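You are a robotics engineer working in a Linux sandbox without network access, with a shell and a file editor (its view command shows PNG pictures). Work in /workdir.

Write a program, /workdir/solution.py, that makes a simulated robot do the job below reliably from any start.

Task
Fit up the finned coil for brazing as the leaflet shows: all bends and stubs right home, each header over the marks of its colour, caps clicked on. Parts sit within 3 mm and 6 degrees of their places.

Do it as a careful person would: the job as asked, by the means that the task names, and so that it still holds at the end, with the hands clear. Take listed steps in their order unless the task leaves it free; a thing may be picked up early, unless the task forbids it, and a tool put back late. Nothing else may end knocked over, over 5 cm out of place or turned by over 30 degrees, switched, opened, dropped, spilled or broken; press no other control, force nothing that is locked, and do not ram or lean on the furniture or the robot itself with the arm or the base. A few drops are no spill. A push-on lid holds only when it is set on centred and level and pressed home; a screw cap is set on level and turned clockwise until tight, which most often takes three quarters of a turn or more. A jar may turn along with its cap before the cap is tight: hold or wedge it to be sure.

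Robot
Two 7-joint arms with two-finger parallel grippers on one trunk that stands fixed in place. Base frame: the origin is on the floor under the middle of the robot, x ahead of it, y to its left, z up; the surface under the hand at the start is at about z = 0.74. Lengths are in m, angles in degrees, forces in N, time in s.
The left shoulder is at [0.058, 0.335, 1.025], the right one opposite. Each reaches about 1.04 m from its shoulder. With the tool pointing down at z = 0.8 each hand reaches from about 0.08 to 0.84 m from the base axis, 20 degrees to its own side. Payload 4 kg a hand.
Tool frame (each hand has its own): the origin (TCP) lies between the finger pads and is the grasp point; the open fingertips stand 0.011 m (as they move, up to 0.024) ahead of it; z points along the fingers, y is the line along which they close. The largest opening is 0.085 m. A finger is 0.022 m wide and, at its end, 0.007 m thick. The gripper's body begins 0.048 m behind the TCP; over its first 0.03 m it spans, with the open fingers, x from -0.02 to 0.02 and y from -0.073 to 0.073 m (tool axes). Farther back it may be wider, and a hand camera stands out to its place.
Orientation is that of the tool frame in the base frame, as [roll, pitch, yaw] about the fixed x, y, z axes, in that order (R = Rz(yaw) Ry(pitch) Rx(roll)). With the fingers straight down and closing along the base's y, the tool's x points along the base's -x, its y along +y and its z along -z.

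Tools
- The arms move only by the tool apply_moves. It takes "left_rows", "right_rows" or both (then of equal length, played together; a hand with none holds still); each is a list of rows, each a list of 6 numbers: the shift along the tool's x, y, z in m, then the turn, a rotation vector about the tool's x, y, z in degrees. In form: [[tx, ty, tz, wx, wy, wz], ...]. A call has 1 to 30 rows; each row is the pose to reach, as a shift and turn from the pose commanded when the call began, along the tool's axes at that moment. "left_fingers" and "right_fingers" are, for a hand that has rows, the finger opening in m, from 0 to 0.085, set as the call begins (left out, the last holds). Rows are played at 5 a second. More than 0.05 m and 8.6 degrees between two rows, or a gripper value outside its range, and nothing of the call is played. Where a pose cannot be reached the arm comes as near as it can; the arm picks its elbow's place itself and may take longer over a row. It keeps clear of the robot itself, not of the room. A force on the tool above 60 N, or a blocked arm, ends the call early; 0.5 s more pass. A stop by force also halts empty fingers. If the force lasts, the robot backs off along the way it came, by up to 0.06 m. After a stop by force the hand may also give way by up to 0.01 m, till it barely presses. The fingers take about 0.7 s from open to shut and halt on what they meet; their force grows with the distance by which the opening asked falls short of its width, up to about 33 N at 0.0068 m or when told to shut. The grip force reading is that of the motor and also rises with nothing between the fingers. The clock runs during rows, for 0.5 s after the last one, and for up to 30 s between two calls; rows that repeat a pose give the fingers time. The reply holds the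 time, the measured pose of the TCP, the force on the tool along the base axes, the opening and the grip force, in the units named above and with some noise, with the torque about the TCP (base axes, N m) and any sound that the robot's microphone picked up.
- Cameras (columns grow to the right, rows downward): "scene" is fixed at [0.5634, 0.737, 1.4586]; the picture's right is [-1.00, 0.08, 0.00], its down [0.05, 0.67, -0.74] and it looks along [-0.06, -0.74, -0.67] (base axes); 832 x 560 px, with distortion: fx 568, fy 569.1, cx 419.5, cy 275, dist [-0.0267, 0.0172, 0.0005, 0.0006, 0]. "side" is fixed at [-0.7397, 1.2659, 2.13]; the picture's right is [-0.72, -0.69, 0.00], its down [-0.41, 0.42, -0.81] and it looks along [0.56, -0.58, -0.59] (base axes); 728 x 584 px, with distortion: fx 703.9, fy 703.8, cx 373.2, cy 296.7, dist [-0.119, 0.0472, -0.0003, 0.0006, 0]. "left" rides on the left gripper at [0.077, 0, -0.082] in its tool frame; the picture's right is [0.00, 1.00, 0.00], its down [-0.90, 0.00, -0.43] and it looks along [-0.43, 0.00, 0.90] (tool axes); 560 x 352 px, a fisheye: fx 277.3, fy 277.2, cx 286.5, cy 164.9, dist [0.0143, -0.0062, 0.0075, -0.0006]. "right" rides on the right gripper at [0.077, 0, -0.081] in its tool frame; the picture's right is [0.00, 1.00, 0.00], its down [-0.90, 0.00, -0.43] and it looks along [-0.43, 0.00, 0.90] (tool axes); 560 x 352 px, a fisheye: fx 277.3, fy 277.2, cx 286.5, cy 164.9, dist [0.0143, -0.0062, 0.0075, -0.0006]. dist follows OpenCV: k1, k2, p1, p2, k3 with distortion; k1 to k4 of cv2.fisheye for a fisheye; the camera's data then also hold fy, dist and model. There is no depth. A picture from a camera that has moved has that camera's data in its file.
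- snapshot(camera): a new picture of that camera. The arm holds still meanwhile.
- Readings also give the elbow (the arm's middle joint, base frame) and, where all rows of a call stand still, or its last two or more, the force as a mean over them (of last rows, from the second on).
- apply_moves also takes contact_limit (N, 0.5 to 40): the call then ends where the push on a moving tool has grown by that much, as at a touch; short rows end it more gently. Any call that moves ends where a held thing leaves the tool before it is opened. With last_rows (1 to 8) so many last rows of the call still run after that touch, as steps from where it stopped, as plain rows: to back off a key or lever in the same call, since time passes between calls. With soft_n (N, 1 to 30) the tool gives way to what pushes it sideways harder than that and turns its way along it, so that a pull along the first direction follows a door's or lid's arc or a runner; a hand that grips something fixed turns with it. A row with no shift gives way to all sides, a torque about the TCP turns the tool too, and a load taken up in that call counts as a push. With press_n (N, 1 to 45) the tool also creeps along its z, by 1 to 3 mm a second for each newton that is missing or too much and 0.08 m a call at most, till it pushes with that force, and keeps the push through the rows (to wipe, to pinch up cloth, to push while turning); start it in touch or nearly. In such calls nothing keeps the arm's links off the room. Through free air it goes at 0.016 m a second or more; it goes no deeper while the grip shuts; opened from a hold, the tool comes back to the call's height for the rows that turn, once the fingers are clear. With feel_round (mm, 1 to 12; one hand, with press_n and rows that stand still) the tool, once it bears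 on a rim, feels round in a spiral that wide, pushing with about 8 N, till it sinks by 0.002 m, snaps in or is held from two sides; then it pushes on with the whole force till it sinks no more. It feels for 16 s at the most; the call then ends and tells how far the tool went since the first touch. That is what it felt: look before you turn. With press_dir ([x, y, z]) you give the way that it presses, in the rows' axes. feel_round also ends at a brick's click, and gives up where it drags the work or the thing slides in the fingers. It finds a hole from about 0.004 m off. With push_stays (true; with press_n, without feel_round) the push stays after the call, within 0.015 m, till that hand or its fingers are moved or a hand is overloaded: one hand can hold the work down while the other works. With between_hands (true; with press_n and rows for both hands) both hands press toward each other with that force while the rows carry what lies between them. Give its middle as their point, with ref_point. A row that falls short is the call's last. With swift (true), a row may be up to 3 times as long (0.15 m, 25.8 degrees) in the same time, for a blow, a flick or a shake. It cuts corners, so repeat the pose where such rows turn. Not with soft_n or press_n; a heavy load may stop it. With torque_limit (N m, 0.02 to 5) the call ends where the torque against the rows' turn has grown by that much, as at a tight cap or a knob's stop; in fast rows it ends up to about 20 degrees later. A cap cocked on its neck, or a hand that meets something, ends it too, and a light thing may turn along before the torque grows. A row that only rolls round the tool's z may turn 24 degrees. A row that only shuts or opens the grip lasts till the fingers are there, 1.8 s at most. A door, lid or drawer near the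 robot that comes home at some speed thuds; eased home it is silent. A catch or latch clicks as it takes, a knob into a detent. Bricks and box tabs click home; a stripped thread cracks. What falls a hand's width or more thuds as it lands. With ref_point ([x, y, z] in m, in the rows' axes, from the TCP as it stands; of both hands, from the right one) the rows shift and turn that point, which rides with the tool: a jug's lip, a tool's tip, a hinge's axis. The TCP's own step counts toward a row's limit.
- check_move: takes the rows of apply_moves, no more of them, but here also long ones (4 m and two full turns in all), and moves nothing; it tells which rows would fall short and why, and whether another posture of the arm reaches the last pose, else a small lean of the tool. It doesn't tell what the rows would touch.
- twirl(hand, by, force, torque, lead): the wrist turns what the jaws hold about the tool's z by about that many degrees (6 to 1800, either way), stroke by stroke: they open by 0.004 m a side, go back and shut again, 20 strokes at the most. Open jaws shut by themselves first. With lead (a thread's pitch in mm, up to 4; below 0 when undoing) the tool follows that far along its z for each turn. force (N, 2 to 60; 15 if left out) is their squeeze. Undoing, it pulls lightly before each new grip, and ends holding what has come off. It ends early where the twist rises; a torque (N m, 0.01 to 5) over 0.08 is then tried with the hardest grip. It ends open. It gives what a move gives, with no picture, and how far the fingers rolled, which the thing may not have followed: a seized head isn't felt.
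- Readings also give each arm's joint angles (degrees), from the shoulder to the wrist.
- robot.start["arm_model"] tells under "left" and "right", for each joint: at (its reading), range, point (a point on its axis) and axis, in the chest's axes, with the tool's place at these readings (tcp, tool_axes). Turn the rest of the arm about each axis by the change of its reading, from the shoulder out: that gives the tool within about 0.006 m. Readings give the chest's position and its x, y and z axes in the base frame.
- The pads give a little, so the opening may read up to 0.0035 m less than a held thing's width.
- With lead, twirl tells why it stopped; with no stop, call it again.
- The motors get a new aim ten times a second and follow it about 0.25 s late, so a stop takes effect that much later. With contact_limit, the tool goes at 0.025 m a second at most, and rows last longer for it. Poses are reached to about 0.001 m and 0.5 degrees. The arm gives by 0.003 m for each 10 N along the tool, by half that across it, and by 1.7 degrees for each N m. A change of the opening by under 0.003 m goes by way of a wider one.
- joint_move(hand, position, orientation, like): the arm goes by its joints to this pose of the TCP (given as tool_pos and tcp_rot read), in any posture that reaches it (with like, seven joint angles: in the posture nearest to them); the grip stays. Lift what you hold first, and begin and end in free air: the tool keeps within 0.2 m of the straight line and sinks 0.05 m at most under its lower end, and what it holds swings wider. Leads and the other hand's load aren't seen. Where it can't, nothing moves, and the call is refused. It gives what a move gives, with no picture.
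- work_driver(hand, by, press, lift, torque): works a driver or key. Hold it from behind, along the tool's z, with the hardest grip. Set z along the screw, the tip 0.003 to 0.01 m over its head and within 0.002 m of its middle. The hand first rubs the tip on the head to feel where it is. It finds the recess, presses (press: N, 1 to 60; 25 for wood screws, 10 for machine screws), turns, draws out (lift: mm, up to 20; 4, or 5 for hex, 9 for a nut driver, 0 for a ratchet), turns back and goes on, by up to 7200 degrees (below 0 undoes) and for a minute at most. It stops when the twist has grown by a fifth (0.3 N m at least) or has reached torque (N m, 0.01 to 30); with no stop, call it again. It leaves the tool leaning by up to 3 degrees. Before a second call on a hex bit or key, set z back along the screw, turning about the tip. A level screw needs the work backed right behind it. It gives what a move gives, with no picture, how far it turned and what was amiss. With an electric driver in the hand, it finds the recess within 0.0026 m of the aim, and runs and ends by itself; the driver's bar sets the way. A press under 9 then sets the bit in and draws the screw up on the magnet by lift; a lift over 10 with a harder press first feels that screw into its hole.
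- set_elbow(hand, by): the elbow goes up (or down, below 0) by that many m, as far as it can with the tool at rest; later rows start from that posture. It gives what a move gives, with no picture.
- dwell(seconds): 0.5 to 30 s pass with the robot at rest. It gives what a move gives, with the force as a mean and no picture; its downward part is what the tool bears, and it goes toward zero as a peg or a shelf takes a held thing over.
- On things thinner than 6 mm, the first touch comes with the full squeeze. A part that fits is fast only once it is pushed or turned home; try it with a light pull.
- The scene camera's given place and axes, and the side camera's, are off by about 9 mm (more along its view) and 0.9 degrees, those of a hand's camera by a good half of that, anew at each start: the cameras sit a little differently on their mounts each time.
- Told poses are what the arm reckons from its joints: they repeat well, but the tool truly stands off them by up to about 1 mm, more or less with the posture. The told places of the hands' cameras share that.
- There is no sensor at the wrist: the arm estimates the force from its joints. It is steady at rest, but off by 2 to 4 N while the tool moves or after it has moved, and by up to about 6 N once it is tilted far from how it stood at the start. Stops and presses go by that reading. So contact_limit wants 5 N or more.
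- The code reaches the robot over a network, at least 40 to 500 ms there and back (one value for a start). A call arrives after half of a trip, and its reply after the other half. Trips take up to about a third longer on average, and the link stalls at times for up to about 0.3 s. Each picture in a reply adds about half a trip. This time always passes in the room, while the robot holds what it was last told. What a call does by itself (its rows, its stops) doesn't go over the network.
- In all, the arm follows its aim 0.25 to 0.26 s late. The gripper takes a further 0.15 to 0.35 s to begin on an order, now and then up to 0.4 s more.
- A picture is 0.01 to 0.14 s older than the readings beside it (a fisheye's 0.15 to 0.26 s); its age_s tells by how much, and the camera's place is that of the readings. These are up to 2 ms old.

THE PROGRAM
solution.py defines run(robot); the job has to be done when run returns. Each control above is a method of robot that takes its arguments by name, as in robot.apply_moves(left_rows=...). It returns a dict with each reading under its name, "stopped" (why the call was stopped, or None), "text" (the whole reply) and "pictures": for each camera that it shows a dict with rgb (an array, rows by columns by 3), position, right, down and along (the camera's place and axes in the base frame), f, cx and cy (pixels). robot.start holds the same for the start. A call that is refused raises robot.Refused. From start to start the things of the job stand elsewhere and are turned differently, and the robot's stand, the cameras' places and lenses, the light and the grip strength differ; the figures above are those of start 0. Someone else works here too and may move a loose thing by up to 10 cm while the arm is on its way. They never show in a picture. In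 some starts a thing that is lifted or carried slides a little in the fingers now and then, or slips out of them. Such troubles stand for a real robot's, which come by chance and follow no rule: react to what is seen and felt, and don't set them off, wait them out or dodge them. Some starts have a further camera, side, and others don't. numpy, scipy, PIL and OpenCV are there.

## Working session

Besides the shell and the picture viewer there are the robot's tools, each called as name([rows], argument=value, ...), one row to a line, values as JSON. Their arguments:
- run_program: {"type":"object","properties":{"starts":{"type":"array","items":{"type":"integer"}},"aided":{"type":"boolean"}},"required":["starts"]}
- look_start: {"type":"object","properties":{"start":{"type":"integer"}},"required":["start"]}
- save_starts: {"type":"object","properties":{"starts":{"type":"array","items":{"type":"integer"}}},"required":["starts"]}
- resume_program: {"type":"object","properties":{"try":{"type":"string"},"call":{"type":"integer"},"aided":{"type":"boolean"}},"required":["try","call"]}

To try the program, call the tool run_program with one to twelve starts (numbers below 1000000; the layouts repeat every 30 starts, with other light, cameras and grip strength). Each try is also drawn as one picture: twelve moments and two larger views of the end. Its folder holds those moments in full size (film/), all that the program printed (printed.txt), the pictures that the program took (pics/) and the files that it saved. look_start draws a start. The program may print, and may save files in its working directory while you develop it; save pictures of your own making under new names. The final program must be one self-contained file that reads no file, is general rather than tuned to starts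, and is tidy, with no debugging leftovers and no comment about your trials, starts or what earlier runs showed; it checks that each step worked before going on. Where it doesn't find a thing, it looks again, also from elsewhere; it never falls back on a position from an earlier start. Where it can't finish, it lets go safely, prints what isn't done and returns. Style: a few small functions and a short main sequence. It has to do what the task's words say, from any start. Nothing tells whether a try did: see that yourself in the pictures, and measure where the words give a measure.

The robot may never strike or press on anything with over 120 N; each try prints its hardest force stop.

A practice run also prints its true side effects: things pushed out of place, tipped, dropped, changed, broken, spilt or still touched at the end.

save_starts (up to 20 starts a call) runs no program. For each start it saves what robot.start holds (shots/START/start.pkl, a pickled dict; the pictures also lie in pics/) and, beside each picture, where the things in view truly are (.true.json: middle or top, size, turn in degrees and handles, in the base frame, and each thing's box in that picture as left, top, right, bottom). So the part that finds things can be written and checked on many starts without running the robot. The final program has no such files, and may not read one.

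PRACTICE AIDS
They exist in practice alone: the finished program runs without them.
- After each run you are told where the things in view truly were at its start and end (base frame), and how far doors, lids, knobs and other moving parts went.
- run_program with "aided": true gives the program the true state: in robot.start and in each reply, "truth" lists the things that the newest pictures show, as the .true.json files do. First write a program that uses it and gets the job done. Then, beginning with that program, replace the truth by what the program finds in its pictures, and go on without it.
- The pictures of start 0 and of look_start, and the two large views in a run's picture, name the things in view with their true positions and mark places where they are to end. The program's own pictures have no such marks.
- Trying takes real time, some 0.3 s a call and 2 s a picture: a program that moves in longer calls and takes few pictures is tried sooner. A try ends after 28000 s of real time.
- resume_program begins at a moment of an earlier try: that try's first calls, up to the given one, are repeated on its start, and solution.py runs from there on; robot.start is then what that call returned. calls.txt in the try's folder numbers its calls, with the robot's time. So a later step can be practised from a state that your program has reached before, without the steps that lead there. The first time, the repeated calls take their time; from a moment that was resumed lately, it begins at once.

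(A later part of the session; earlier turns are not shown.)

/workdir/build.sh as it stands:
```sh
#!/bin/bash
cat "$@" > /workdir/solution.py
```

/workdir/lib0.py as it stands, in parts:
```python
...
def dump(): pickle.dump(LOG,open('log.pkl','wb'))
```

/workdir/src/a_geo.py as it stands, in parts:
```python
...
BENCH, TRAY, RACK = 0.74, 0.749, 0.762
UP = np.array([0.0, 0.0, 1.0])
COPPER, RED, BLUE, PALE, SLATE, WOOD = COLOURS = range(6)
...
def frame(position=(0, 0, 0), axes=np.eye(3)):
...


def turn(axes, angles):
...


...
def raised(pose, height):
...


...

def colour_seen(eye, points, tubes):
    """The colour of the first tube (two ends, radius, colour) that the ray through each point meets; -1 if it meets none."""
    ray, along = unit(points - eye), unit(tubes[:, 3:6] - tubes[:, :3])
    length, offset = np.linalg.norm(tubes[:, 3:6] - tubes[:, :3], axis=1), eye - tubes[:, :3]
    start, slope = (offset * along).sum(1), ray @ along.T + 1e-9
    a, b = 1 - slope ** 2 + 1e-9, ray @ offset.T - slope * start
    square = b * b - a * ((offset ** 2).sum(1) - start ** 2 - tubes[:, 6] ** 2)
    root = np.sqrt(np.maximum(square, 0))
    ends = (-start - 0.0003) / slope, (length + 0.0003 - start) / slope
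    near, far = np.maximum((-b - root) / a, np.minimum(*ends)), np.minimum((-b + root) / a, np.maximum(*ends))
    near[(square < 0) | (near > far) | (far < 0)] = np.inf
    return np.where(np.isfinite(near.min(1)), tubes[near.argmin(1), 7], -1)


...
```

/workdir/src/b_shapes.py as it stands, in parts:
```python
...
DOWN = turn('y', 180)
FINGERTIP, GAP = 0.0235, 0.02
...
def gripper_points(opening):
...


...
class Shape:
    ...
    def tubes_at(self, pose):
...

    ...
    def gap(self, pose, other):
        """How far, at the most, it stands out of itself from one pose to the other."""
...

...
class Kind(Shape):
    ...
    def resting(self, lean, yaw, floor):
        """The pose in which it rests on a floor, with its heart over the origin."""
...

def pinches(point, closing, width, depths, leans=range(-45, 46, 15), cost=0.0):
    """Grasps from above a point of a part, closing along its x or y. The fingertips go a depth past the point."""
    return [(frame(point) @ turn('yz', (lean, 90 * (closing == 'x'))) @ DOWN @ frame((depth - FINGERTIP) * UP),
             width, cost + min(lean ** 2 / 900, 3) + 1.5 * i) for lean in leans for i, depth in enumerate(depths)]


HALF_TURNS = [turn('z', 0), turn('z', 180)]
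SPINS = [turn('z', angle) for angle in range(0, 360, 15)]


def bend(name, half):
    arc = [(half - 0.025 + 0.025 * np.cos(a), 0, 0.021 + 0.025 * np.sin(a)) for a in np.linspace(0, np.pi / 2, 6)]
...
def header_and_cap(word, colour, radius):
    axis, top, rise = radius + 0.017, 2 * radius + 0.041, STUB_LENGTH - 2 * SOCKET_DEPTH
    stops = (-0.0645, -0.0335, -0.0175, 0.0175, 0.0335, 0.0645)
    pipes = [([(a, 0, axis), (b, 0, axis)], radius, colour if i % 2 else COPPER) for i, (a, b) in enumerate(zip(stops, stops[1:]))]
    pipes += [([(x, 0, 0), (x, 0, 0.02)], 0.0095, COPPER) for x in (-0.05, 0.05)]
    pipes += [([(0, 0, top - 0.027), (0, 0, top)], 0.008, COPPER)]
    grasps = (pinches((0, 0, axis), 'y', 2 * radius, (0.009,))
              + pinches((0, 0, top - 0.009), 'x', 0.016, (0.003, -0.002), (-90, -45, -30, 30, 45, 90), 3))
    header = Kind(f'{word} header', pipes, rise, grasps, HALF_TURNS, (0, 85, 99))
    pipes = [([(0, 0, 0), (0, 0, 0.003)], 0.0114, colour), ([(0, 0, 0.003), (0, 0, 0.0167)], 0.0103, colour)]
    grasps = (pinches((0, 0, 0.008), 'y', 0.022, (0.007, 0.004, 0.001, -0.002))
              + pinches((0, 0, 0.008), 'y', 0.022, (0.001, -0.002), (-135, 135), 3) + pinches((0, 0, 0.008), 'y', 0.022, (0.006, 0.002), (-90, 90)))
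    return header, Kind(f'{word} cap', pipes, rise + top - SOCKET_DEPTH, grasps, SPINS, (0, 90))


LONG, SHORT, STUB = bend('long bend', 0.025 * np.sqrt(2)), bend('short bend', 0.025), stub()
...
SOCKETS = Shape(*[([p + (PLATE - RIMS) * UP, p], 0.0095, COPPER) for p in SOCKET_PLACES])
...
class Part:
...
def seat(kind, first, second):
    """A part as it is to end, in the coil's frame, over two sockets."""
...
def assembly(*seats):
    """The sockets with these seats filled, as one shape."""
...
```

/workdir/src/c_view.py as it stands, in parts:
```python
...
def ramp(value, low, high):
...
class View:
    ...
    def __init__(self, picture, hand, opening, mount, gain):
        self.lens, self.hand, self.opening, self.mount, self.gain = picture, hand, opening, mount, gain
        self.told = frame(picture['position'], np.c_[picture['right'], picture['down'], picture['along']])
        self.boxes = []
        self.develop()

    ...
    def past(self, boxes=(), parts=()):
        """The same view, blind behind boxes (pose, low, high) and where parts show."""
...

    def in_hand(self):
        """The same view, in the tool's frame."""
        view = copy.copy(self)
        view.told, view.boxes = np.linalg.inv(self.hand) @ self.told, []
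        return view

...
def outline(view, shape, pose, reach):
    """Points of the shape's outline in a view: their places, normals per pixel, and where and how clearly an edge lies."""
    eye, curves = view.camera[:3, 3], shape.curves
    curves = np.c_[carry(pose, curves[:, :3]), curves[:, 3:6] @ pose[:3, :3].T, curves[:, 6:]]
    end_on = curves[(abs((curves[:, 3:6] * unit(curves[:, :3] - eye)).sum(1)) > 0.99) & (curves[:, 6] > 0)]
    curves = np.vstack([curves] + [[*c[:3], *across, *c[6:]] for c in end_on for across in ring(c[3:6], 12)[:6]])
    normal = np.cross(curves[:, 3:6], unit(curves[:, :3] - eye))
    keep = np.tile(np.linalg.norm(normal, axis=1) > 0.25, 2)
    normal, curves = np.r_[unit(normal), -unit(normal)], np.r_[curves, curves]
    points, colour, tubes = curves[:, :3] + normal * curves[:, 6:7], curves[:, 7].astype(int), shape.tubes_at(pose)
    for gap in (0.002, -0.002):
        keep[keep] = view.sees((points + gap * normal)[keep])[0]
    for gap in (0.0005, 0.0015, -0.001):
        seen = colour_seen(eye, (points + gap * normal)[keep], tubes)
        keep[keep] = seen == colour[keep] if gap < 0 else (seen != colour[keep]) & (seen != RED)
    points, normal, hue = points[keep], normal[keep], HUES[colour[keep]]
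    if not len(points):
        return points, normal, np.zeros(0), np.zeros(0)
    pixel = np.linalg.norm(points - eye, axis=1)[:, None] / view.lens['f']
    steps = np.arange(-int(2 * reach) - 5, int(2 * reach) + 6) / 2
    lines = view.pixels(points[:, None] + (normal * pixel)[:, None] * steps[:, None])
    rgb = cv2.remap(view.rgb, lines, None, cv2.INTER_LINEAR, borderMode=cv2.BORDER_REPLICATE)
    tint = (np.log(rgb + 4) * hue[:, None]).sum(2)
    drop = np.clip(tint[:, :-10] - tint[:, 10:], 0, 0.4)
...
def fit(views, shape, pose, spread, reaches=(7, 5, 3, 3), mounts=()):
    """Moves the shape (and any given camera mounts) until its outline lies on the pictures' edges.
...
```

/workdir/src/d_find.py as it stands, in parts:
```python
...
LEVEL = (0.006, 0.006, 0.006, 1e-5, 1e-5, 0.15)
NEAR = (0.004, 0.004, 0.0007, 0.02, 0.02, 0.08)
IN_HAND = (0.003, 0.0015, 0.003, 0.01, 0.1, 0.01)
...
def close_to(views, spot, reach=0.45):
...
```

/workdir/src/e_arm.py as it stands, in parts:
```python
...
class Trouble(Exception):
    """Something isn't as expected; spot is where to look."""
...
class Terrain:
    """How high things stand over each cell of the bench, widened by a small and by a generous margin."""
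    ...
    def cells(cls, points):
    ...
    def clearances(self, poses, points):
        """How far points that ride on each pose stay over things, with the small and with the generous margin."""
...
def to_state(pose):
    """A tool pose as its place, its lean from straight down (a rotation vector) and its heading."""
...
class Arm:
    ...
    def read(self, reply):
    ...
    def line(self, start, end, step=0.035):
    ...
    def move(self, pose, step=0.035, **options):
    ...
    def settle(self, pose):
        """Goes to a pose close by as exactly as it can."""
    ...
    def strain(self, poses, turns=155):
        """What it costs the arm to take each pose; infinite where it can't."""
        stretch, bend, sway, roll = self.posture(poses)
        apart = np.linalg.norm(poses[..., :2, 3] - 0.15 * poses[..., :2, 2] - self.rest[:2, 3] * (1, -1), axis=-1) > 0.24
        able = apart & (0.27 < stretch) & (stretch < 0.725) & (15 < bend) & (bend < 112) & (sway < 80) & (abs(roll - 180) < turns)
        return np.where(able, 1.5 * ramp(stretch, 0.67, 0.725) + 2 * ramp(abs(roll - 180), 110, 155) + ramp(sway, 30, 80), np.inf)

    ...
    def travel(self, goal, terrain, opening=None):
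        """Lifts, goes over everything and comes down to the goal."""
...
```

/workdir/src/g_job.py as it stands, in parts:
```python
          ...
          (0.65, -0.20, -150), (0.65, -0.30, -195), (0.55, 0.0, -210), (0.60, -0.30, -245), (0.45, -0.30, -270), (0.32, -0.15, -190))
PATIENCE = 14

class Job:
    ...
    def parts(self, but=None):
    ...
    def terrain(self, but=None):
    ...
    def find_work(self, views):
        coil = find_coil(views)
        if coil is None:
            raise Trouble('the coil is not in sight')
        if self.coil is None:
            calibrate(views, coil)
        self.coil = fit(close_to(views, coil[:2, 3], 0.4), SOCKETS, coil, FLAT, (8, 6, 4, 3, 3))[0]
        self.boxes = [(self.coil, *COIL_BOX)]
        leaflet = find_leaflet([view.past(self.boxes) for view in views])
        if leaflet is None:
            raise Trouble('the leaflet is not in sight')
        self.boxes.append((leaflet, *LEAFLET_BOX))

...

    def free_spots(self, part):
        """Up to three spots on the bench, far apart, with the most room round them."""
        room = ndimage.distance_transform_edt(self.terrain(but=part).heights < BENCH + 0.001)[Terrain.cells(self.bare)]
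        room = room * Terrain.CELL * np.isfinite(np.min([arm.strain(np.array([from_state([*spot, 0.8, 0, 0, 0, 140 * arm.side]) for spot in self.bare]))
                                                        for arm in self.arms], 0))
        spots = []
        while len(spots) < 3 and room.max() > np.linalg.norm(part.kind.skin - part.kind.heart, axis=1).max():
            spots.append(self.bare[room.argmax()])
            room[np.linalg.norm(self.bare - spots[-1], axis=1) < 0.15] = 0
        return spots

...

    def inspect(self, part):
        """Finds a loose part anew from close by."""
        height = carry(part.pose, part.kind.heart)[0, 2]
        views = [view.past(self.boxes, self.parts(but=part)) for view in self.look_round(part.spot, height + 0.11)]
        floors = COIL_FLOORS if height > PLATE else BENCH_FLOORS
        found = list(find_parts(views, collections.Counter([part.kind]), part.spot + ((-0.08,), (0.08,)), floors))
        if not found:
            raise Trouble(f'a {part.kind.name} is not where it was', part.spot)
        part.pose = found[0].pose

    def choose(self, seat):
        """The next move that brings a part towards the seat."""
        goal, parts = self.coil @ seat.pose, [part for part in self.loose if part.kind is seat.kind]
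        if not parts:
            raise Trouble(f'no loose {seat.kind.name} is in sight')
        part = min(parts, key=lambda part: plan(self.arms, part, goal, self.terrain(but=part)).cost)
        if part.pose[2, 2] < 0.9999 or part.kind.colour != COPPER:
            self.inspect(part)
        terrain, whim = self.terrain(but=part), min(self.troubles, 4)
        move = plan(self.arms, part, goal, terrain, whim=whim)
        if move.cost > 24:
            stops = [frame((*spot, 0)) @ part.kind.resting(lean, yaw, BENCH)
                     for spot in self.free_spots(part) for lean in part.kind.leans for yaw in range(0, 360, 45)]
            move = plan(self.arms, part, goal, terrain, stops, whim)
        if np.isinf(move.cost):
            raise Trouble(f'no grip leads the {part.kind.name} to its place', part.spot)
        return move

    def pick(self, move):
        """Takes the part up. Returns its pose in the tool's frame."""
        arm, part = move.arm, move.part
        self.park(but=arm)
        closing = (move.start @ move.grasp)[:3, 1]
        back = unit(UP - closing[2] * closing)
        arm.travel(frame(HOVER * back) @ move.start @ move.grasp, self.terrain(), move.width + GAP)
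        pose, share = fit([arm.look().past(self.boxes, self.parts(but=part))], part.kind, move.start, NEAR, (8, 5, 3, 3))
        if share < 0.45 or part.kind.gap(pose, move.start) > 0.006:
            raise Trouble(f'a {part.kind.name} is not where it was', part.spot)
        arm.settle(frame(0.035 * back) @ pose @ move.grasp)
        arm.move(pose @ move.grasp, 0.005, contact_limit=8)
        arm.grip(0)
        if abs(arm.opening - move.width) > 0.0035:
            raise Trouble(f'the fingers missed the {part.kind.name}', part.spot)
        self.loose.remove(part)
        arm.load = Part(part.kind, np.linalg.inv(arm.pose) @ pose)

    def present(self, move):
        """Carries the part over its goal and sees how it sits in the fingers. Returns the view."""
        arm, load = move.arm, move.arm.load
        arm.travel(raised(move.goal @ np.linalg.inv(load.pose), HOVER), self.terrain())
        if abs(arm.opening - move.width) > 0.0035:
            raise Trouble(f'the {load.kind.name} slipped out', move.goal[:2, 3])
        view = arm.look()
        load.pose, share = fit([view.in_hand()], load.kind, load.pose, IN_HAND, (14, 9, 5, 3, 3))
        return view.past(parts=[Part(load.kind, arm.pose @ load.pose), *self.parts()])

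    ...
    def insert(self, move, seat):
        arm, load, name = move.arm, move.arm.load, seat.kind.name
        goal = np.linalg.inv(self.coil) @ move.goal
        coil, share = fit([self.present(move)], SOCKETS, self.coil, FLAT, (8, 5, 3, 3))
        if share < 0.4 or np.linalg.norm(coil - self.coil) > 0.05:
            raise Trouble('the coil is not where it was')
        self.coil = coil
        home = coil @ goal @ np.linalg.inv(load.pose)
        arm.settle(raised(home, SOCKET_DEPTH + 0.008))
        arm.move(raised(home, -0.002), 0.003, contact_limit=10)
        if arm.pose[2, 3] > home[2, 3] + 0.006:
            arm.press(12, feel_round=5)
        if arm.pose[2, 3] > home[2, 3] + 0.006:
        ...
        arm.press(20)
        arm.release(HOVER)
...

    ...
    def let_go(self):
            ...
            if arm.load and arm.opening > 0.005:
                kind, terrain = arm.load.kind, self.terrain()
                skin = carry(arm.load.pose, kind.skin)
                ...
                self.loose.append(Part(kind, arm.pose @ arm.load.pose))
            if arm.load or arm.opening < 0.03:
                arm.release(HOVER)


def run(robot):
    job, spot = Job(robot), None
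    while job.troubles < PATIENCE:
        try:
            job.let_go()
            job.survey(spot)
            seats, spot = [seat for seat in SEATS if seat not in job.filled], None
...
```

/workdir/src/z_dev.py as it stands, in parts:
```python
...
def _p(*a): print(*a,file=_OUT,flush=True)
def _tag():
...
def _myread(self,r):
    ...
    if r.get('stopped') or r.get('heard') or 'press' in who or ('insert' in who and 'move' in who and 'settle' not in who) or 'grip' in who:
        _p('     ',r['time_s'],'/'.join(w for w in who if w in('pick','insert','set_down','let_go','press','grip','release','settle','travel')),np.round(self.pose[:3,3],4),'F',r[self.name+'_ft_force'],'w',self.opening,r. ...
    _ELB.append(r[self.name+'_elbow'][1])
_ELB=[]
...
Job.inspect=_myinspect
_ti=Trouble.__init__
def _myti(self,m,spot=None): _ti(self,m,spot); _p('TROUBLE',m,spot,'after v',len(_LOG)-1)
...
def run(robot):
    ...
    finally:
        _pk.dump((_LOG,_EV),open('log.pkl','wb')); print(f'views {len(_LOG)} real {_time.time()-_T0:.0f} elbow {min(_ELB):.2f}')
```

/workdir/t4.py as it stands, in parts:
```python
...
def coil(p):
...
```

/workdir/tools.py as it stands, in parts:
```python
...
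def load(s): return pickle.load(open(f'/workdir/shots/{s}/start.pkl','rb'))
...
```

View /workdir/runs/012_start4/film.png

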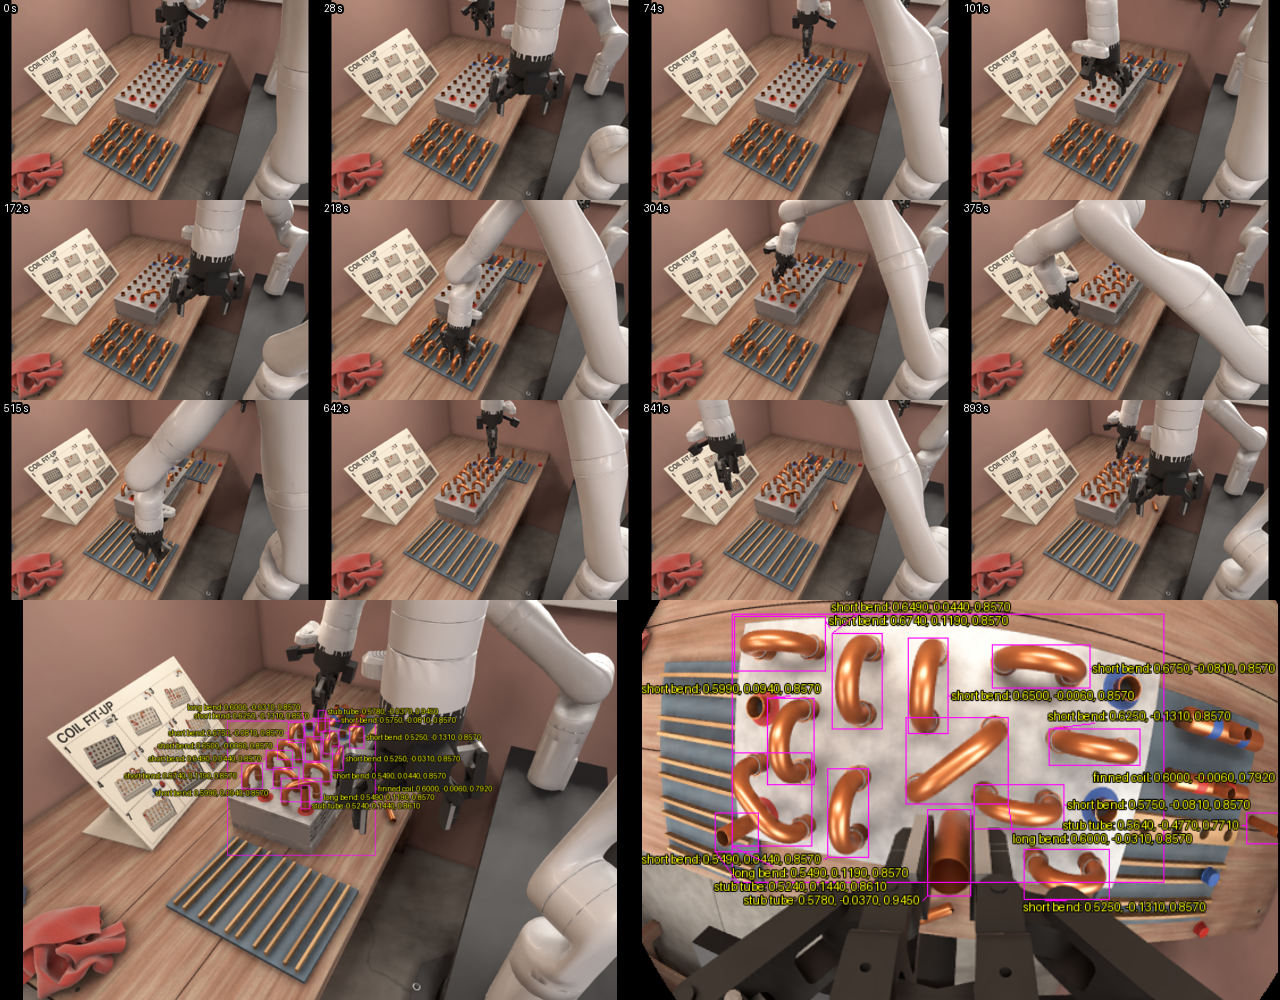

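```bash
cd /workdir && python3 - <<'EOF'
import os; os.chdir('/workdir')
def sub(f,a,b,n=1):
    s=open(f).read(); assert s.count(a)>=1,(f,a); open(f,'w').write(s.replace(a,b,n))
# depth-aware neighbours
sub('src/a_geo.py','''def colour_seen(eye, points, tubes):
    """The colour of the first tube (two ends, radius, colour) that the ray through each point meets; -1 if it meets none."""''','''def first_met(eye, points, tubes):
    """The first tube (two ends and a radius) that the ray through each point meets; -1 where it meets none."""''')
sub('src/a_geo.py','tubes[near.argmin(1), 7], -1)','near.argmin(1), -1)')
sub('src/c_view.py','''    points, colour, tubes = curves[:, :3] + normal * curves[:, 6:7], curves[:, 7].astype(int), shape.tubes_at(pose)
''','''    points, colour = curves[:, :3] + normal * curves[:, 6:7], curves[:, 7].astype(int)
    tubes = np.r_[shape.tubes_at(pose), view.tubes]
''')
sub('src/c_view.py','''        seen = colour_seen(eye, (points + gap * normal)[keep], tubes)
        keep[keep] = seen == colour[keep] if gap < 0 else (seen != colour[keep]) & (seen != RED)
''','''        met = first_met(eye, (points + gap * normal)[keep], tubes)
        seen = np.r_[tubes[:, 7], -1][met]
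        keep[keep] = (seen == colour[keep]) & (met < len(shape.tubes)) if gap < 0 else (seen != colour[keep]) & (seen != RED)
''')
sub('src/c_view.py','        self.boxes = []\n','        self.boxes, self.tubes = [], np.zeros((0, 8))\n')
sub('src/c_view.py','''    def in_hand(self):''','''    def among(self, shape, pose):
        """The same view, knowing of a shape that may stand before or behind what is sought."""
        view = copy.copy(self)
        view.tubes = shape.tubes_at(pose)
        return view

    def in_hand(self):''')
# grasps
s=open('src/b_shapes.py').read()
i=s.index('def pinches'); j=s.index('HALF_TURNS = ')
s=s[:i]+'''def pinches(point, closing, width, depths, leans=range(-45, 46, 15), cost=0.0):
    """Grasps round a point of a part that close along its x, y or z and lean about that line.

    The fingertips go each of the depths past the point.
    """
    axes = {'x': turn('z', 90), 'y': np.eye(4), 'z': turn('x', 90)}[closing]
    return [(frame(point) @ axes @ turn('y', lean) @ DOWN @ frame((depth - FINGERTIP) * UP),
             width, cost + min(lean ** 2 / 900, 3) + 1.5 * i) for lean in leans for i, depth in enumerate(depths)]


'''+s[j:]
s=s.replace('''(-90, -45, -30, 30, 45, 90), 3))
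''','''(-90, -45, -30, 30, 45, 90), 3))
    for x in (-0.024, 0.024):
        grasps += pinches((x, 0, axis), 'z', 2 * radius, (0.008,), (-30, 0, 30, 150, 180, -150), 2)
''')
open('src/b_shapes.py','w').write(s)
EOF
cat > src/f_plan.py <<'EOF'


# ---------------------------------------------------------------- planning

HOVER = 0.055
Move = collections.namedtuple('Move', 'cost arm part start grasp width goal direct')


def tool_costs(arms, tools, width, terrain):
    """What it costs each arm to come down to each tool pose with open fingers; infinite where it can't."""
    costs = np.array([arm.strain(tools) + arm.strain(raised(tools, HOVER)) for arm in arms])
    able = np.isfinite(costs).any(0)
    tight, loose = terrain.clearances(tools[able], gripper_points(round(width + GAP, 3)))
    costs[:, able] += np.where(tight > -0.003, 12 * ramp(-tight, -0.001, 0.003) + 3 * (loose < 0), np.inf)
    return costs


def plan(arms, part, goal, terrain, stops=(), whim=0):
    """The first move of the cheapest way to the goal, which may set the part down at stops to grip it anew."""
    kind, poses = part.kind, np.array([part.pose, goal, *stops])[:, None] @ part.kind.twins
    costs = np.stack([tool_costs(arms, poses @ grasp, width, terrain) + cost + whim * np.random.random()
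                      for grasp, width, cost in zip(kind.grasps, kind.widths, kind.costs)], 1).transpose(2, 0, 1, 3)
    legs = costs.min(3)[:, None] + costs.min(3) + 8
    total, ahead = dijkstra(legs.min((2, 3)), indices=1, return_predecessors=True)
    if np.isinf(total[0]):
        return Move(np.inf, *[None] * 7)
    arm, grasp = np.unravel_index(legs[0, ahead[0]].argmin(), legs.shape[2:])
    start, end = (poses[i, costs[i, arm, grasp].argmin()] for i in (0, ahead[0]))
    return Move(total[0], arms[arm], part, start, kind.grasps[grasp], kind.widths[grasp], end, ahead[0] == 1)
EOF
python3 - <<'EOF'
import os; os.chdir('/workdir')
def sub(f,a,b,n=1):
    s=open(f).read(); assert s.count(a)>=1,(f,a); open(f,'w').write(s.replace(a,b,n))
def between(f,a,b,new):
    s=open(f).read(); i=s.index(a); j=s.index(b,i); open(f,'w').write(s[:i]+new+s[j:])
f='src/g_job.py'
between(f,'    def free_spots','    def inspect','''    def stops(self, part):
        """Poses in which the part could rest on the three roomiest spots of the bench."""
        kind, spots = part.kind, []
        room = ndimage.distance_transform_edt(self.terrain(but=part).heights < BENCH + 0.001)[Terrain.cells(self.bare)] * Terrain.CELL
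        while len(spots) < 3 and room.max() > np.linalg.norm((kind.skin - kind.heart)[:, :2], axis=1).max():
            spots.append(self.bare[room.argmax()])
            room[np.linalg.norm(self.bare - spots[-1], axis=1) < 0.12] = 0
        return [frame((*spot, 0)) @ kind.resting(lean, yaw, BENCH) for spot in spots for lean in kind.leans for yaw in range(0, 360, 45)]

    def is_home(self, views, seat):
        pose, others = self.coil @ seat.pose, assembly(*[other for other in self.filled if other is not seat])
        views = [view.among(others, self.coil) for view in close_to(views, pose[:2, 3], 0.3)]
        found, share = fit(views, seat.kind, pose, LEVEL, (5, 3, 3))
        return share > 0.35 and seat.kind.gap(pose, found) < 0.005

''')
between(f,'            stops = [frame(','        if np.isinf(move.cost)','            move = plan(self.arms, part, goal, terrain, self.stops(part), whim)\n')
sub(f,"self.coil = fit(close_to(views, coil[:2, 3], 0.4), SOCKETS, coil,","self.coil = fit(close_to(views, coil[:2, 3], 0.3), assembly(*self.filled), coil,")
sub(f,"""        load.pose, share = fit([view.in_hand()], load.kind, load.pose, IN_HAND, (14, 9, 5, 3, 3))
        return view.past(parts=[Part(load.kind, arm.pose @ load.pose), *self.parts()])""","""        fit([view.in_hand()], load.kind, load.pose, IN_HAND, (3, 3))
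        return view.past(parts=[Part(load.kind, arm.pose @ load.pose)])""")
between(f,"        goal = np.linalg.inv(self.coil) @ move.goal","        arm.settle(raised(home","""        coil, share = fit([self.present(move)], assembly(*self.filled), self.coil, STEADY, (8, 5, 3, 3))
        home = coil @ np.linalg.inv(self.coil) @ move.goal @ np.linalg.inv(load.pose)
        if share < 0.3:
            raise Trouble('the coil is not where it was')
""")
sub(f,"feel_round=5","feel_round=6")
sub(f,"""        arm.load = Part(part.kind, np.linalg.inv(arm.pose) @ pose)
""","""        arm.load = Part(part.kind, np.linalg.inv(arm.pose) @ pose)
        arm.load.pose[1, 3] = np.linalg.inv(move.grasp)[1, 3]
""")
between(f,"                kind, terrain = arm.load.kind","            if arm.load or","""                terrain, stops = self.terrain(), np.array(self.stops(arm.load))[:, None] @ arm.load.kind.twins
                tools = stops.reshape(-1, 4, 4) @ np.linalg.inv(arm.load.pose)
                tool = tools[(tool_costs([arm], tools, arm.opening, terrain)[0] + 5 * tools[:, 2, 2] - 5 * abs(stops[..., 2, 2].ravel())).argmin()]
                arm.travel(raised(tool, 0.04), terrain)
                arm.move(raised(tool, -0.02), 0.004, contact_limit=6)
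                self.loose.append(Part(arm.load.kind, arm.pose @ arm.load.pose))
""")
sub('src/d_find.py',"NEAR = (0.004, 0.004, 0.0007, 0.02, 0.02, 0.08)","STEADY = (0.002, 0.002, 1e-5, 1e-5, 1e-5, 0.005)\nNEAR = (0.002, 0.002, 0.0005, 0.01, 0.01, 0.05)")
f='src/z_dev.py'
sub(f,"""    _ELB.append(r[self.name+'_elbow'][1])""","""    _ELB.append(r[self.name+'_elbow'][1]); _CALLS.append((r['time_s'],self.name,self.pose,r[self.name+'_joint angles'],r[self.name+'_elbow'],self.opening,_tag(),who[-2],r.get('truth')))
    if 'short' in r['text'] or 'reach' in r['text']: _p('  TEXT',r['time_s'],_tag(),r[self.name+'_joint angles'],r['text'].split('time_s')[0][:400])""")
sub(f,"_ELB=[]","_ELB=[]; _CALLS=[]; _TRUTH={}")
sub(f,"_pk.dump((_LOG,_EV)","_pk.dump((_LOG,_EV,_CALLS,_TRUTH)")
sub(f,"def run(robot):\n","""def run(robot):
    _snap=robot.snapshot
    def snap(**k):
        r=_snap(**k); _TRUTH[len(_LOG)]=r.get('truth'); return r
    robot.snapshot=snap
""")
sub(f,"r.get('stopped') or '',","(r.get('stopped') or '')[8:75],")
sub(f,"_ti=Trouble","""_play=Arm.play
def _myplay(self,poses,*a,**k):
    out=_play(self,poses,*a,**k)
    if out and not self.reply['stopped']: _p('  SHORT',self.reply['time_s'],_tag(),self.name,self.reply[self.name+'_joint angles'],'at',np.round(to_state(self.pose),2),'goal',np.round(to_state(poses[-1]),2),self.reply['text'][:300])
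    return out
Arm.play=_myplay
_ti=Trouble""")
EOF
./build.sh src/*.py; OMP_NUM_THREADS=1 python3 c12.py 1 2 5 7 9 11 12 29
```

```text
1: 14r:30(0/0)R 14l:16(0/90) 15r:22(0/90) 16l:13(15/15) 18r:19(5/30) NOROUTE1 6s
2: 15r:24(5/90) NOROUTE2 6s
5: 18r:21(15/15) NOROUTE1 5s
7: 15r:51(6/15)R 15r:21(45/45) 6s
9: 0l:13(30/30) 11l:21(45/45)R 18r:33(15/0)R 18l:16(0/90) 6s
11: 18r:30(15/15)R 6s
12: 14r:22(39/45) FAIL(no grip leads the stub to its place) FAIL(no grip leads the blue header to its place) 18r:25(15/15) 7s
29: 15r:23(38/45) 19r:12(15/15) 5s
```

```bash
cd /workdir && python3 - <<'EOF'
import os; os.chdir('/workdir')
def sub(f,a,b,n=1):
    s=open(f).read(); assert s.count(a)>=1,(f,a); open(f,'w').write(s.replace(a,b,n))
sub('src/e_arm.py',"""        return np.where(able, 1.5 * ramp(stretch, 0.67, 0.725) + 2 * ramp(abs(roll - 180), 110, 155) + ramp(sway, 30, 80), np.inf)""",
"""        cost = 1.5 * ramp(stretch, 0.67, 0.725) + 2 * ramp(abs(roll - 180), 110, 155) + ramp(sway, 30, 80)
        return np.where(able, cost + 12 * ramp(poses[..., 2, 2], -0.65, -0.3), np.inf)""")
sub('src/g_job.py','PATIENCE = 14','PATIENCE = 3')
EOF
./build.sh src/*.py
```

```text
(no output)
```

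run_program(starts=[0,3,4,8,10,13], aided=true)

```text
start 0: the program crashed; ended at 528 s after 278 calls; force stops 0; side effects: return bend is still touched; picture: runs/013_start0/film.png
truly, at the start (base frame, m): finned coil middle [0.575, -0.002, 0.792], turned -87.0 degrees; short bend middle [0.413, 0.367, 0.776], turned -91.0 degrees; short bend middle [0.411, 0.267, 0.776], turned -91.0 degrees; short bend middle [0.475, 0.366, 0.776], turned -91.0 degrees; short bend middle [0.473, 0.266, 0.776], turned -91.0 degrees; short bend middle [0.537, 0.365, 0.776], turned -91.0 degrees; short bend middle [0.535, 0.265, 0.776], turned -91.0 degrees; short bend middle [0.599, 0.365, 0.776], turned -91.0 degrees; short bend middle [0.597, 0.265, 0.776], turned -91.0 degrees; short bend middle [0.661, 0.364, 0.776], turned -91.0 degrees; short bend middle [0.659, 0.264, 0.776], turned -91.0 degrees; long bend middle [0.429, -0.294, 0.776], turned -88.0 degrees; long bend middle [0.487, -0.292, 0.776], turned -88.0 degrees; stub tube middle [0.668, -0.516, 0.771], turned 80.0 degrees; stub tube middle [0.395, -0.093, 0.771], turned 73.0 degrees; stub tube middle [0.382, -0.416, 0.771], turned 134.0 degrees
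truly, at the end (base frame, m): finned coil middle [0.575, -0.002, 0.792], turned -87.0 degrees; short bend middle [0.412, 0.367, 0.776], turned -91.0 degrees; short bend middle [0.411, 0.267, 0.776], turned -91.0 degrees; short bend middle [0.45, 0.017, 0.923], turned 170.0 degrees; short bend middle [0.654, -0.073, 0.857], turned -87.0 degrees; short bend middle [0.625, 0.001, 0.857], turned -177.0 degrees; short bend middle [0.57, 0.098, 0.857], turned -177.0 degrees; short bend middle [0.623, 0.05, 0.857], turned 3.0 degrees; short bend middle [0.501, -0.031, 0.857], turned -87.0 degrees; short bend middle [0.644, 0.127, 0.857], turned 93.0 degrees; short bend middle [0.523, 0.045, 0.857], turned 3.0 degrees; long bend middle [0.519, 0.12, 0.857], turned -132.0 degrees; long bend middle [0.576, -0.027, 0.857], turned 138.0 degrees; stub tube middle [0.668, -0.516, 0.771], turned 80.0 degrees; stub tube middle [0.395, -0.093, 0.771], turned 73.0 degrees; stub tube middle [0.382, -0.416, 0.771], turned 134.0 degrees
Looking again: the short bend does not look home
Looking again: the left arm was held up
Looking again: the left arm was held up
views 79 real 461 elbow -0.62
Traceback (most recent call last):
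  File "solution.py", line 1067, in run
    try: _run(robot)
         ~~~~^^^^^^^
  File "solution.py", line 1001, in run
    job.let_go()
    ~~~~~~~~~~^^
  File "solution.py", line 980, in let_go
    arm.travel(raised(tool, 0.04), terrain)
    ~~~~~~~~~~^^^^^^^^^^^^^^^^^^^^^^^^^^^^^
  File "solution.py", line 743, in travel
    raise Trouble(f'the {self.name} arm was held up', self.pose[:2, 3])
<run_path>.Trouble: the left arm was held up

start 3: the program crashed; ended at 816 s after 429 calls; force stops 0; side effects: stub tube is still touched; picture: runs/013_start3/film.png
truly, at the start (base frame, m): finned coil middle [0.516, 0.001, 0.792], turned -90.0 degrees; short bend middle [0.353, 0.37, 0.776], turned -92.0 degrees; short bend middle [0.35, 0.27, 0.776], turned -92.0 degrees; short bend middle [0.415, 0.368, 0.776], turned -92.0 degrees; short bend middle [0.412, 0.268, 0.776], turned -92.0 degrees; short bend middle [0.477, 0.366, 0.776], turned -92.0 degrees; short bend middle [0.474, 0.266, 0.776], turned -92.0 degrees; short bend middle [0.539, 0.364, 0.776], turned -92.0 degrees; short bend middle [0.536, 0.264, 0.776], turned -92.0 degrees; short bend middle [0.601, 0.362, 0.776], turned -92.0 degrees; short bend middle [0.598, 0.262, 0.776], turned -92.0 degrees; long bend middle [0.374, -0.29, 0.776], turned -90.0 degrees; long bend middle [0.432, -0.29, 0.776], turned -90.0 degrees; stub tube middle [0.606, -0.206, 0.774], turned 15.0 degrees; stub tube middle [0.702, 0.009, 0.771], turned -89.0 degrees; stub tube middle [0.474, -0.47, 0.771], turned 113.0 degrees
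truly, at the end (base frame, m): finned coil middle [0.516, 0.001, 0.792], turned -90.0 degrees; short bend middle [0.491, -0.074, 0.857], turned -89.0 degrees; short bend middle [0.442, -0.124, 0.857], turned 90.0 degrees; short bend middle [0.542, -0.123, 0.857], turned 90.0 degrees; short bend middle [0.441, -0.024, 0.857], turned 90.0 degrees; short bend middle [0.591, -0.073, 0.857], turned 90.0 degrees; short bend middle [0.566, 0.052, 0.857], turned 0.0 degrees; short bend middle [0.566, 0.001, 0.857], turned -180.0 degrees; short bend middle [0.466, 0.051, 0.857], turned -180.0 degrees; short bend middle [0.515, 0.101, 0.857], turned 0.0 degrees; short bend middle [0.59, 0.127, 0.857], turned -89.0 degrees; long bend middle [0.516, -0.024, 0.857], turned -45.0 degrees; long bend middle [0.465, 0.126, 0.857], turned 45.0 degrees; stub tube middle [0.606, -0.206, 0.774], turned 15.0 degrees; stub tube middle [0.702, 0.009, 0.771], turned -89.0 degrees; stub tube middle [0.474, -0.47, 0.771], turned 113.0 degrees
Looking again: the short bend does not look home
Looking again: the short bend does not look home
Looking again: the right arm was held up
views 119 real 789 elbow -0.62
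Traceback (most recent call last):
  File "solution.py", line 1067, in run
    try: _run(robot)
         ~~~~^^^^^^^
  File "solution.py", line 1001, in run
    job.let_go()
    ~~~~~~~~~~^^
  File "solution.py", line 980, in let_go
    arm.travel(raised(tool, 0.04), terrain)
    ~~~~~~~~~~^^^^^^^^^^^^^^^^^^^^^^^^^^^^^
  File "solution.py", line 743, in travel
    raise Trouble(f'the {self.name} arm was held up', self.pose[:2, 3])
<run_path>.Trouble: the right arm was held up

start 4: the program crashed; ended at 744 s after 397 calls; force stops 0; side effects: dust cap red is still touched; picture: runs/013_start4/film.png
truly, at the start (base frame, m): finned coil middle [0.599, -0.006, 0.792], turned -90.0 degrees; short bend middle [0.404, 0.377, 0.776], turned -92.0 degrees; short bend middle [0.4, 0.277, 0.776], turned -92.0 degrees; short bend middle [0.466, 0.375, 0.776], turned -92.0 degrees; short bend middle [0.462, 0.275, 0.776], turned -92.0 degrees; short bend middle [0.528, 0.372, 0.776], turned -92.0 degrees; short bend middle [0.524, 0.272, 0.776], turned -92.0 degrees; short bend middle [0.59, 0.369, 0.776], turned -92.0 degrees; short bend middle [0.586, 0.269, 0.776], turned -92.0 degrees; short bend middle [0.652, 0.367, 0.776], turned -92.0 degrees; short bend middle [0.647, 0.267, 0.776], turned -92.0 degrees; long bend middle [0.424, -0.29, 0.776], turned -90.0 degrees; long bend middle [0.482, -0.29, 0.776], turned -90.0 degrees; stub tube middle [0.404, -0.134, 0.771], turned -176.0 degrees; stub tube middle [0.564, -0.477, 0.771], turned -137.0 degrees; stub tube middle [0.482, -0.469, 0.771], turned -128.0 degrees
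truly, at the end (base frame, m): finned coil middle [0.6, -0.006, 0.792], turned -90.0 degrees; short bend middle [0.525, -0.031, 0.857], turned -90.0 degrees; short bend middle [0.55, 0.044, 0.857], turned -180.0 degrees; short bend middle [0.525, -0.131, 0.857], turned 90.0 degrees; short bend middle [0.675, -0.081, 0.857], turned -90.0 degrees; short bend middle [0.599, 0.094, 0.857], turned 0.0 degrees; short bend middle [0.674, 0.119, 0.857], turned 90.0 degrees; short bend middle [0.575, -0.081, 0.857], turned 90.0 degrees; short bend middle [0.65, 0.044, 0.857], turned 0.0 degrees; short bend middle [0.625, -0.131, 0.857], turned -90.0 degrees; short bend middle [0.65, -0.006, 0.857], turned 0.0 degrees; long bend middle [0.6, -0.031, 0.857], turned 135.0 degrees; long bend middle [0.549, 0.119, 0.857], turned -135.0 degrees; stub tube middle [0.524, 0.144, 0.861], turned -88.0 degrees; stub tube middle [0.675, -0.156, 0.861], turned -140.0 degrees; stub tube middle [0.575, -0.156, 0.861], turned -96.0 degrees
Looking again: the right arm was held up
Looking again: the right arm was held up
Looking again: the right arm was held up
views 82 real 678 elbow -0.63
Traceback (most recent call last):
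  File "solution.py", line 1067, in run
    try: _run(robot)
         ~~~~^^^^^^^
  File "solution.py", line 1001, in run
    job.let_go()
    ~~~~~~~~~~^^
  File "solution.py", line 980, in let_go
    arm.travel(raised(tool, 0.04), terrain)
    ~~~~~~~~~~^^^^^^^^^^^^^^^^^^^^^^^^^^^^^
  File "solution.py", line 743, in travel
    raise Trouble(f'the {self.name} arm was held up', self.pose[:2, 3])
<run_path>.Trouble: the right arm was held up

start 8: the program ran to its end; ended at 849 s after 469 calls; force stops 0; side effects: none; picture: runs/013_start8/film.png
truly, at the start (base frame, m): finned coil middle [0.497, 0.106, 0.792], turned -94.0 degrees; short bend middle [0.324, 0.47, 0.776], turned -90.0 degrees; short bend middle [0.324, 0.37, 0.776], turned -90.0 degrees; short bend middle [0.386, 0.47, 0.776], turned -90.0 degrees; short bend middle [0.386, 0.37, 0.776], turned -90.0 degrees; short bend middle [0.448, 0.47, 0.776], turned -90.0 degrees; short bend middle [0.448, 0.37, 0.776], turned -90.0 degrees; short bend middle [0.51, 0.47, 0.776], turned -90.0 degrees; short bend middle [0.51, 0.37, 0.776], turned -90.0 degrees; short bend middle [0.572, 0.47, 0.776], turned -90.0 degrees; short bend middle [0.572, 0.37, 0.776], turned -90.0 degrees; long bend middle [0.29, -0.187, 0.772], turned -27.0 degrees; long bend middle [0.382, -0.19, 0.776], turned -90.0 degrees; stub tube middle [0.461, -0.126, 0.78], turned 26.0 degrees; stub tube middle [0.278, -0.378, 0.771], turned 160.0 degrees; stub tube middle [0.325, -0.087, 0.771], turned 90.0 degrees
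truly, at the end (base frame, m): finned coil middle [0.497, 0.106, 0.792], turned -94.0 degrees; short bend middle [0.467, 0.033, 0.857], turned 86.0 degrees; short bend middle [0.42, 0.086, 0.857], turned 86.0 degrees; short bend middle [0.45, 0.159, 0.857], turned 177.0 degrees; short bend middle [0.579, 0.226, 0.857], turned -94.0 degrees; short bend middle [0.55, 0.153, 0.857], turned -4.0 degrees; short bend middle [0.514, -0.02, 0.857], turned 86.0 degrees; short bend middle [0.546, 0.103, 0.857], turned -4.0 degrees; short bend middle [0.414, -0.014, 0.857], turned -94.0 degrees; short bend middle [0.567, 0.027, 0.857], turned -94.0 degrees; short bend middle [0.503, 0.206, 0.857], turned -4.0 degrees; long bend middle [0.495, 0.081, 0.857], turned 131.0 degrees; long bend middle [0.455, 0.234, 0.857], turned 41.0 degrees; stub tube middle [0.431, 0.261, 0.861], turned 84.0 degrees; stub tube middle [0.563, -0.048, 0.861], turned -172.0 degrees; stub tube middle [0.531, 0.254, 0.861], turned -60.0 degrees
Looking again: the red cap does not look home
Looking again: the right arm was held up
Looking again: the right arm was held up
Not fitted: {'blue cap': 1}
views 117 real 762 elbow -0.59

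start 10: the program crashed; ended at 465 s after 200 calls; force stops 0; side effects: none; picture: runs/013_start10/film.png
truly, at the start (base frame, m): finned coil middle [0.425, 0.102, 0.792], turned -96.0 degrees; short bend middle [0.324, 0.47, 0.776], turned -90.0 degrees; short bend middle [0.324, 0.37, 0.776], turned -90.0 degrees; short bend middle [0.386, 0.47, 0.776], turned -90.0 degrees; short bend middle [0.386, 0.37, 0.776], turned -90.0 degrees; short bend middle [0.448, 0.47, 0.776], turned -90.0 degrees; short bend middle [0.448, 0.37, 0.776], turned -90.0 degrees; short bend middle [0.51, 0.47, 0.776], turned -90.0 degrees; short bend middle [0.51, 0.37, 0.776], turned -90.0 degrees; short bend middle [0.572, 0.47, 0.776], turned -90.0 degrees; short bend middle [0.572, 0.37, 0.776], turned -90.0 degrees; long bend middle [0.28, -0.195, 0.772], turned 119.0 degrees; long bend middle [0.382, -0.19, 0.776], turned -90.0 degrees; stub tube middle [0.627, 0.164, 0.771], turned 50.0 degrees; stub tube middle [0.371, -0.408, 0.771], turned -61.0 degrees; stub tube middle [0.642, -0.061, 0.771], turned 57.0 degrees
truly, at the end (base frame, m): finned coil middle [0.425, 0.102, 0.792], turned -96.0 degrees; short bend middle [0.324, 0.47, 0.776], turned -90.0 degrees; short bend middle [0.324, 0.37, 0.776], turned -90.0 degrees; short bend middle [0.386, 0.47, 0.776], turned -90.0 degrees; short bend middle [0.386, 0.37, 0.776], turned -90.0 degrees; short bend middle [0.448, 0.47, 0.776], turned -90.0 degrees; short bend middle [0.448, 0.37, 0.776], turned -90.0 degrees; short bend middle [0.51, 0.47, 0.776], turned -90.0 degrees; short bend middle [0.51, 0.37, 0.776], turned -90.0 degrees; short bend middle [0.572, 0.47, 0.776], turned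 -90.0 degrees; short bend middle [0.572, 0.37, 0.776], turned -90.0 degrees; long bend middle [0.618, 0.044, 0.748], turned -180.0 degrees; long bend middle [0.389, 0.232, 0.857], turned 39.0 degrees; stub tube middle [0.627, 0.164, 0.771], turned 50.0 degrees; stub tube middle [0.371, -0.408, 0.771], turned -61.0 degrees; stub tube middle [0.642, -0.061, 0.771], turned 57.0 degrees
Looking again: the right arm was held up
Looking again: a long bend is not where it was
Looking again: the right arm was held up
views 75 real 370 elbow -0.59
Traceback (most recent call last):
  File "solution.py", line 1067, in run
    try: _run(robot)
         ~~~~^^^^^^^
  File "solution.py", line 1002, in run
    job.park()
    ~~~~~~~~^^
  File "solution.py", line 809, in park
    arm.travel(arm.rest, self.terrain(), 0.085)
    ~~~~~~~~~~^^^^^^^^^^^^^^^^^^^^^^^^^^^^^^^^^
  File "solution.py", line 743, in travel
    raise Trouble(f'the {self.name} arm was held up', self.pose[:2, 3])
<run_path>.Trouble: the right arm was held up

start 13: the program crashed; ended at 17 s after 10 calls; force stops 0; side effects: none; picture: runs/013_start13/film.png
truly, at the start (base frame, m): finned coil middle [0.477, -0.002, 0.792], turned -89.0 degrees; short bend middle [0.36, 0.363, 0.776], turned -90.0 degrees; short bend middle [0.36, 0.263, 0.776], turned -90.0 degrees; short bend middle [0.422, 0.363, 0.776], turned -90.0 degrees; short bend middle [0.422, 0.263, 0.776], turned -90.0 degrees; short bend middle [0.484, 0.363, 0.776], turned -90.0 degrees; short bend middle [0.484, 0.263, 0.776], turned -90.0 degrees; short bend middle [0.546, 0.364, 0.776], turned -90.0 degrees; short bend middle [0.546, 0.264, 0.776], turned -90.0 degrees; short bend middle [0.608, 0.364, 0.776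], turned -90.0 degrees; short bend middle [0.608, 0.264, 0.776], turned -90.0 degrees; long bend middle [0.374, -0.29, 0.776], turned -90.0 degrees; long bend middle [0.432, -0.29, 0.776], turned -90.0 degrees; stub tube middle [0.685, -0.204, 0.771], turned -89.0 degrees; stub tube middle [0.665, -0.123, 0.771], turned -90.0 degrees; stub tube middle [0.646, -0.392, 0.78], turned -10.0 degrees
truly, at the end (base frame, m): finned coil middle [0.477, -0.002, 0.792], turned -89.0 degrees; short bend middle [0.36, 0.363, 0.776], turned -90.0 degrees; short bend middle [0.36, 0.263, 0.776], turned -90.0 degrees; short bend middle [0.422, 0.363, 0.776], turned -90.0 degrees; short bend middle [0.422, 0.263, 0.776], turned -90.0 degrees; short bend middle [0.484, 0.363, 0.776], turned -90.0 degrees; short bend middle [0.484, 0.263, 0.776], turned -90.0 degrees; short bend middle [0.546, 0.364, 0.776], turned -90.0 degrees; short bend middle [0.546, 0.264, 0.776], turned -90.0 degrees; short bend middle [0.608, 0.364, 0.776], turned -90.0 degrees; short bend middle [0.608, 0.264, 0.776], turned -90.0 degrees; long bend middle [0.374, -0.29, 0.776], turned -90.0 degrees; long bend middle [0.432, -0.29, 0.776], turned -90.0 degrees; stub tube middle [0.685, -0.204, 0.771], turned -89.0 degrees; stub tube middle [0.665, -0.123, 0.771], turned -90.0 degrees; stub tube middle [0.646, -0.392, 0.78], turned -10.0 degrees
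Looking again: the right arm was held up
Looking again: the right arm was held up
Looking again: the right arm was held up
views 0 real 9 elbow -0.55
Traceback (most recent call last):
  File "solution.py", line 1067, in run
    try: _run(robot)
         ~~~~^^^^^^^
  File "solution.py", line 1002, in run
    job.park()
    ~~~~~~~~^^
  File "solution.py", line 809, in park
    arm.travel(arm.rest, self.terrain(), 0.085)
    ~~~~~~~~~~^^^^^^^^^^^^^^^^^^^^^^^^^^^^^^^^^
  File "solution.py", line 743, in travel
    raise Trouble(f'the {self.name} arm was held up', self.pose[:2, 3])
<run_path>.Trouble: the right arm was held up
```

```bash
cd /workdir; for s in 13 0 3 4 8 10; do echo "== $s"; grep -A0 -E 'SHORT|TROUBLE|TEXT' runs/013_start$s/dev.txt | cut -c1-330 | head -7; done
```

```text
== 13
  TEXT 7.7 survey [119.8, -14.0, 108.4, 87.8, 13.3, 87.7, 168.6] 
  TEXT 11.1 survey [141.1, -57.4, 50.9, 96.5, 47.7, 117.5, 175.4] 
  SHORT 11.1 survey right [141.1, -57.4, 50.9, 96.5, 47.7, 117.5, 175.4] at [ 0.38 -0.27  1.1   0.   -0.    0.   75.8 ] goal [  0.25  -0.08   1.05  -0.    -0.     0.   -60.  ] time_s: 11.1
--
TROUBLE the right arm was held up [ 0.3803 -0.2706] after v -1
  TEXT 11.9 survey [141.1, -57.3, 51.0, 96.5, 47.7, 117.5, 175.4] 
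  TEXT 13.1 survey [141.2, -57.4, 50.8, 97.1, 47.7, 117.3, 175.6] 
== 0
  TEXT 1.8 survey [-2.1, 16.5, -35.7, 85.6, 9.7, 81.0, 146.1] 
  TEXT 9.1 survey [-21.7, 13.8, -51.7, 89.1, 10.7, 82.3, 149.3] 
--
  TEXT 121.3 fill/pick [21.9, -16.0, 22.7, 108.6, 6.3, 86.2, 59.8] 
--
  TEXT 179.4 fill/pick [20.5, -16.3, 22.1, 109.0, 5.7, 85.8, 60.3] 
--
== 3
  TEXT 8.1 survey [-5.6, 20.8, -27.0, 80.7, 9.4, 80.6, 158.5] 
--
  TEXT 123.3 fill/pick [36.9, -18.2, 32.6, 108.7, 9.4, 87.1, 53.8] 
--
  TEXT 182.6 fill/pick [22.6, -15.7, 23.1, 108.3, 6.5, 86.4, 59.5] 
--
  SHORT 348.1 fill/insert left [49.3, 48.5, 34.8, 67.6, -27.4, 70.1, -15.8] at [ 5.6000e-01  0.0000e+00  8.9000e-01 -2.0000e-02 -2.0000e-02  0.0000e+00
== 4
  TEXT 8.3 survey [-31.0, 8.2, -53.0, 88.4, 6.6, 86.6, 157.9] 
--
  TEXT 130.7 fill/pick [29.9, -17.2, 28.3, 108.9, 7.9, 86.3, 56.9] 
--
  TEXT 201.2 fill/pick [35.4, -17.9, 31.5, 108.8, 9.2, 86.9, 54.6] 
--
  TEXT 376.1 fill/pick [21.7, -15.8, 22.4, 108.4, 6.0, 86.7, 59.3] 
== 8
  TEXT 7.6 survey [1.9, 26.6, -26.1, 79.0, 11.7, 77.0, 151.8] 
  TEXT 71.5 survey [21.9, 31.4, -19.5, 64.9, 10.0, 85.4, 120.4] 
--
  TEXT 158.6 fill/inspect/look_round [23.4, -16.0, 24.1, 108.8, 6.3, 86.2, 59.6] 
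--
  TEXT 216.6 fill/pick [4.3, -14.3, 11.1, 108.4, 2.6, 85.6, 66.1] 
--
== 10
  TEXT 8.1 survey [3.1, 25.9, -23.8, 78.7, 10.3, 77.6, 153.1] 
--
  TEXT 171.0 fill/inspect/look_round [33.9, -17.8, 30.3, 108.8, 8.9, 86.6, 54.9] 
--
TROUBLE the right arm was held up [ 0.3102 -0.1353] after v 31
--
  TEXT 265.4 survey [14.3, -15.2, 17.8, 108.5, 4.7, 85.9, 62.8] 
```

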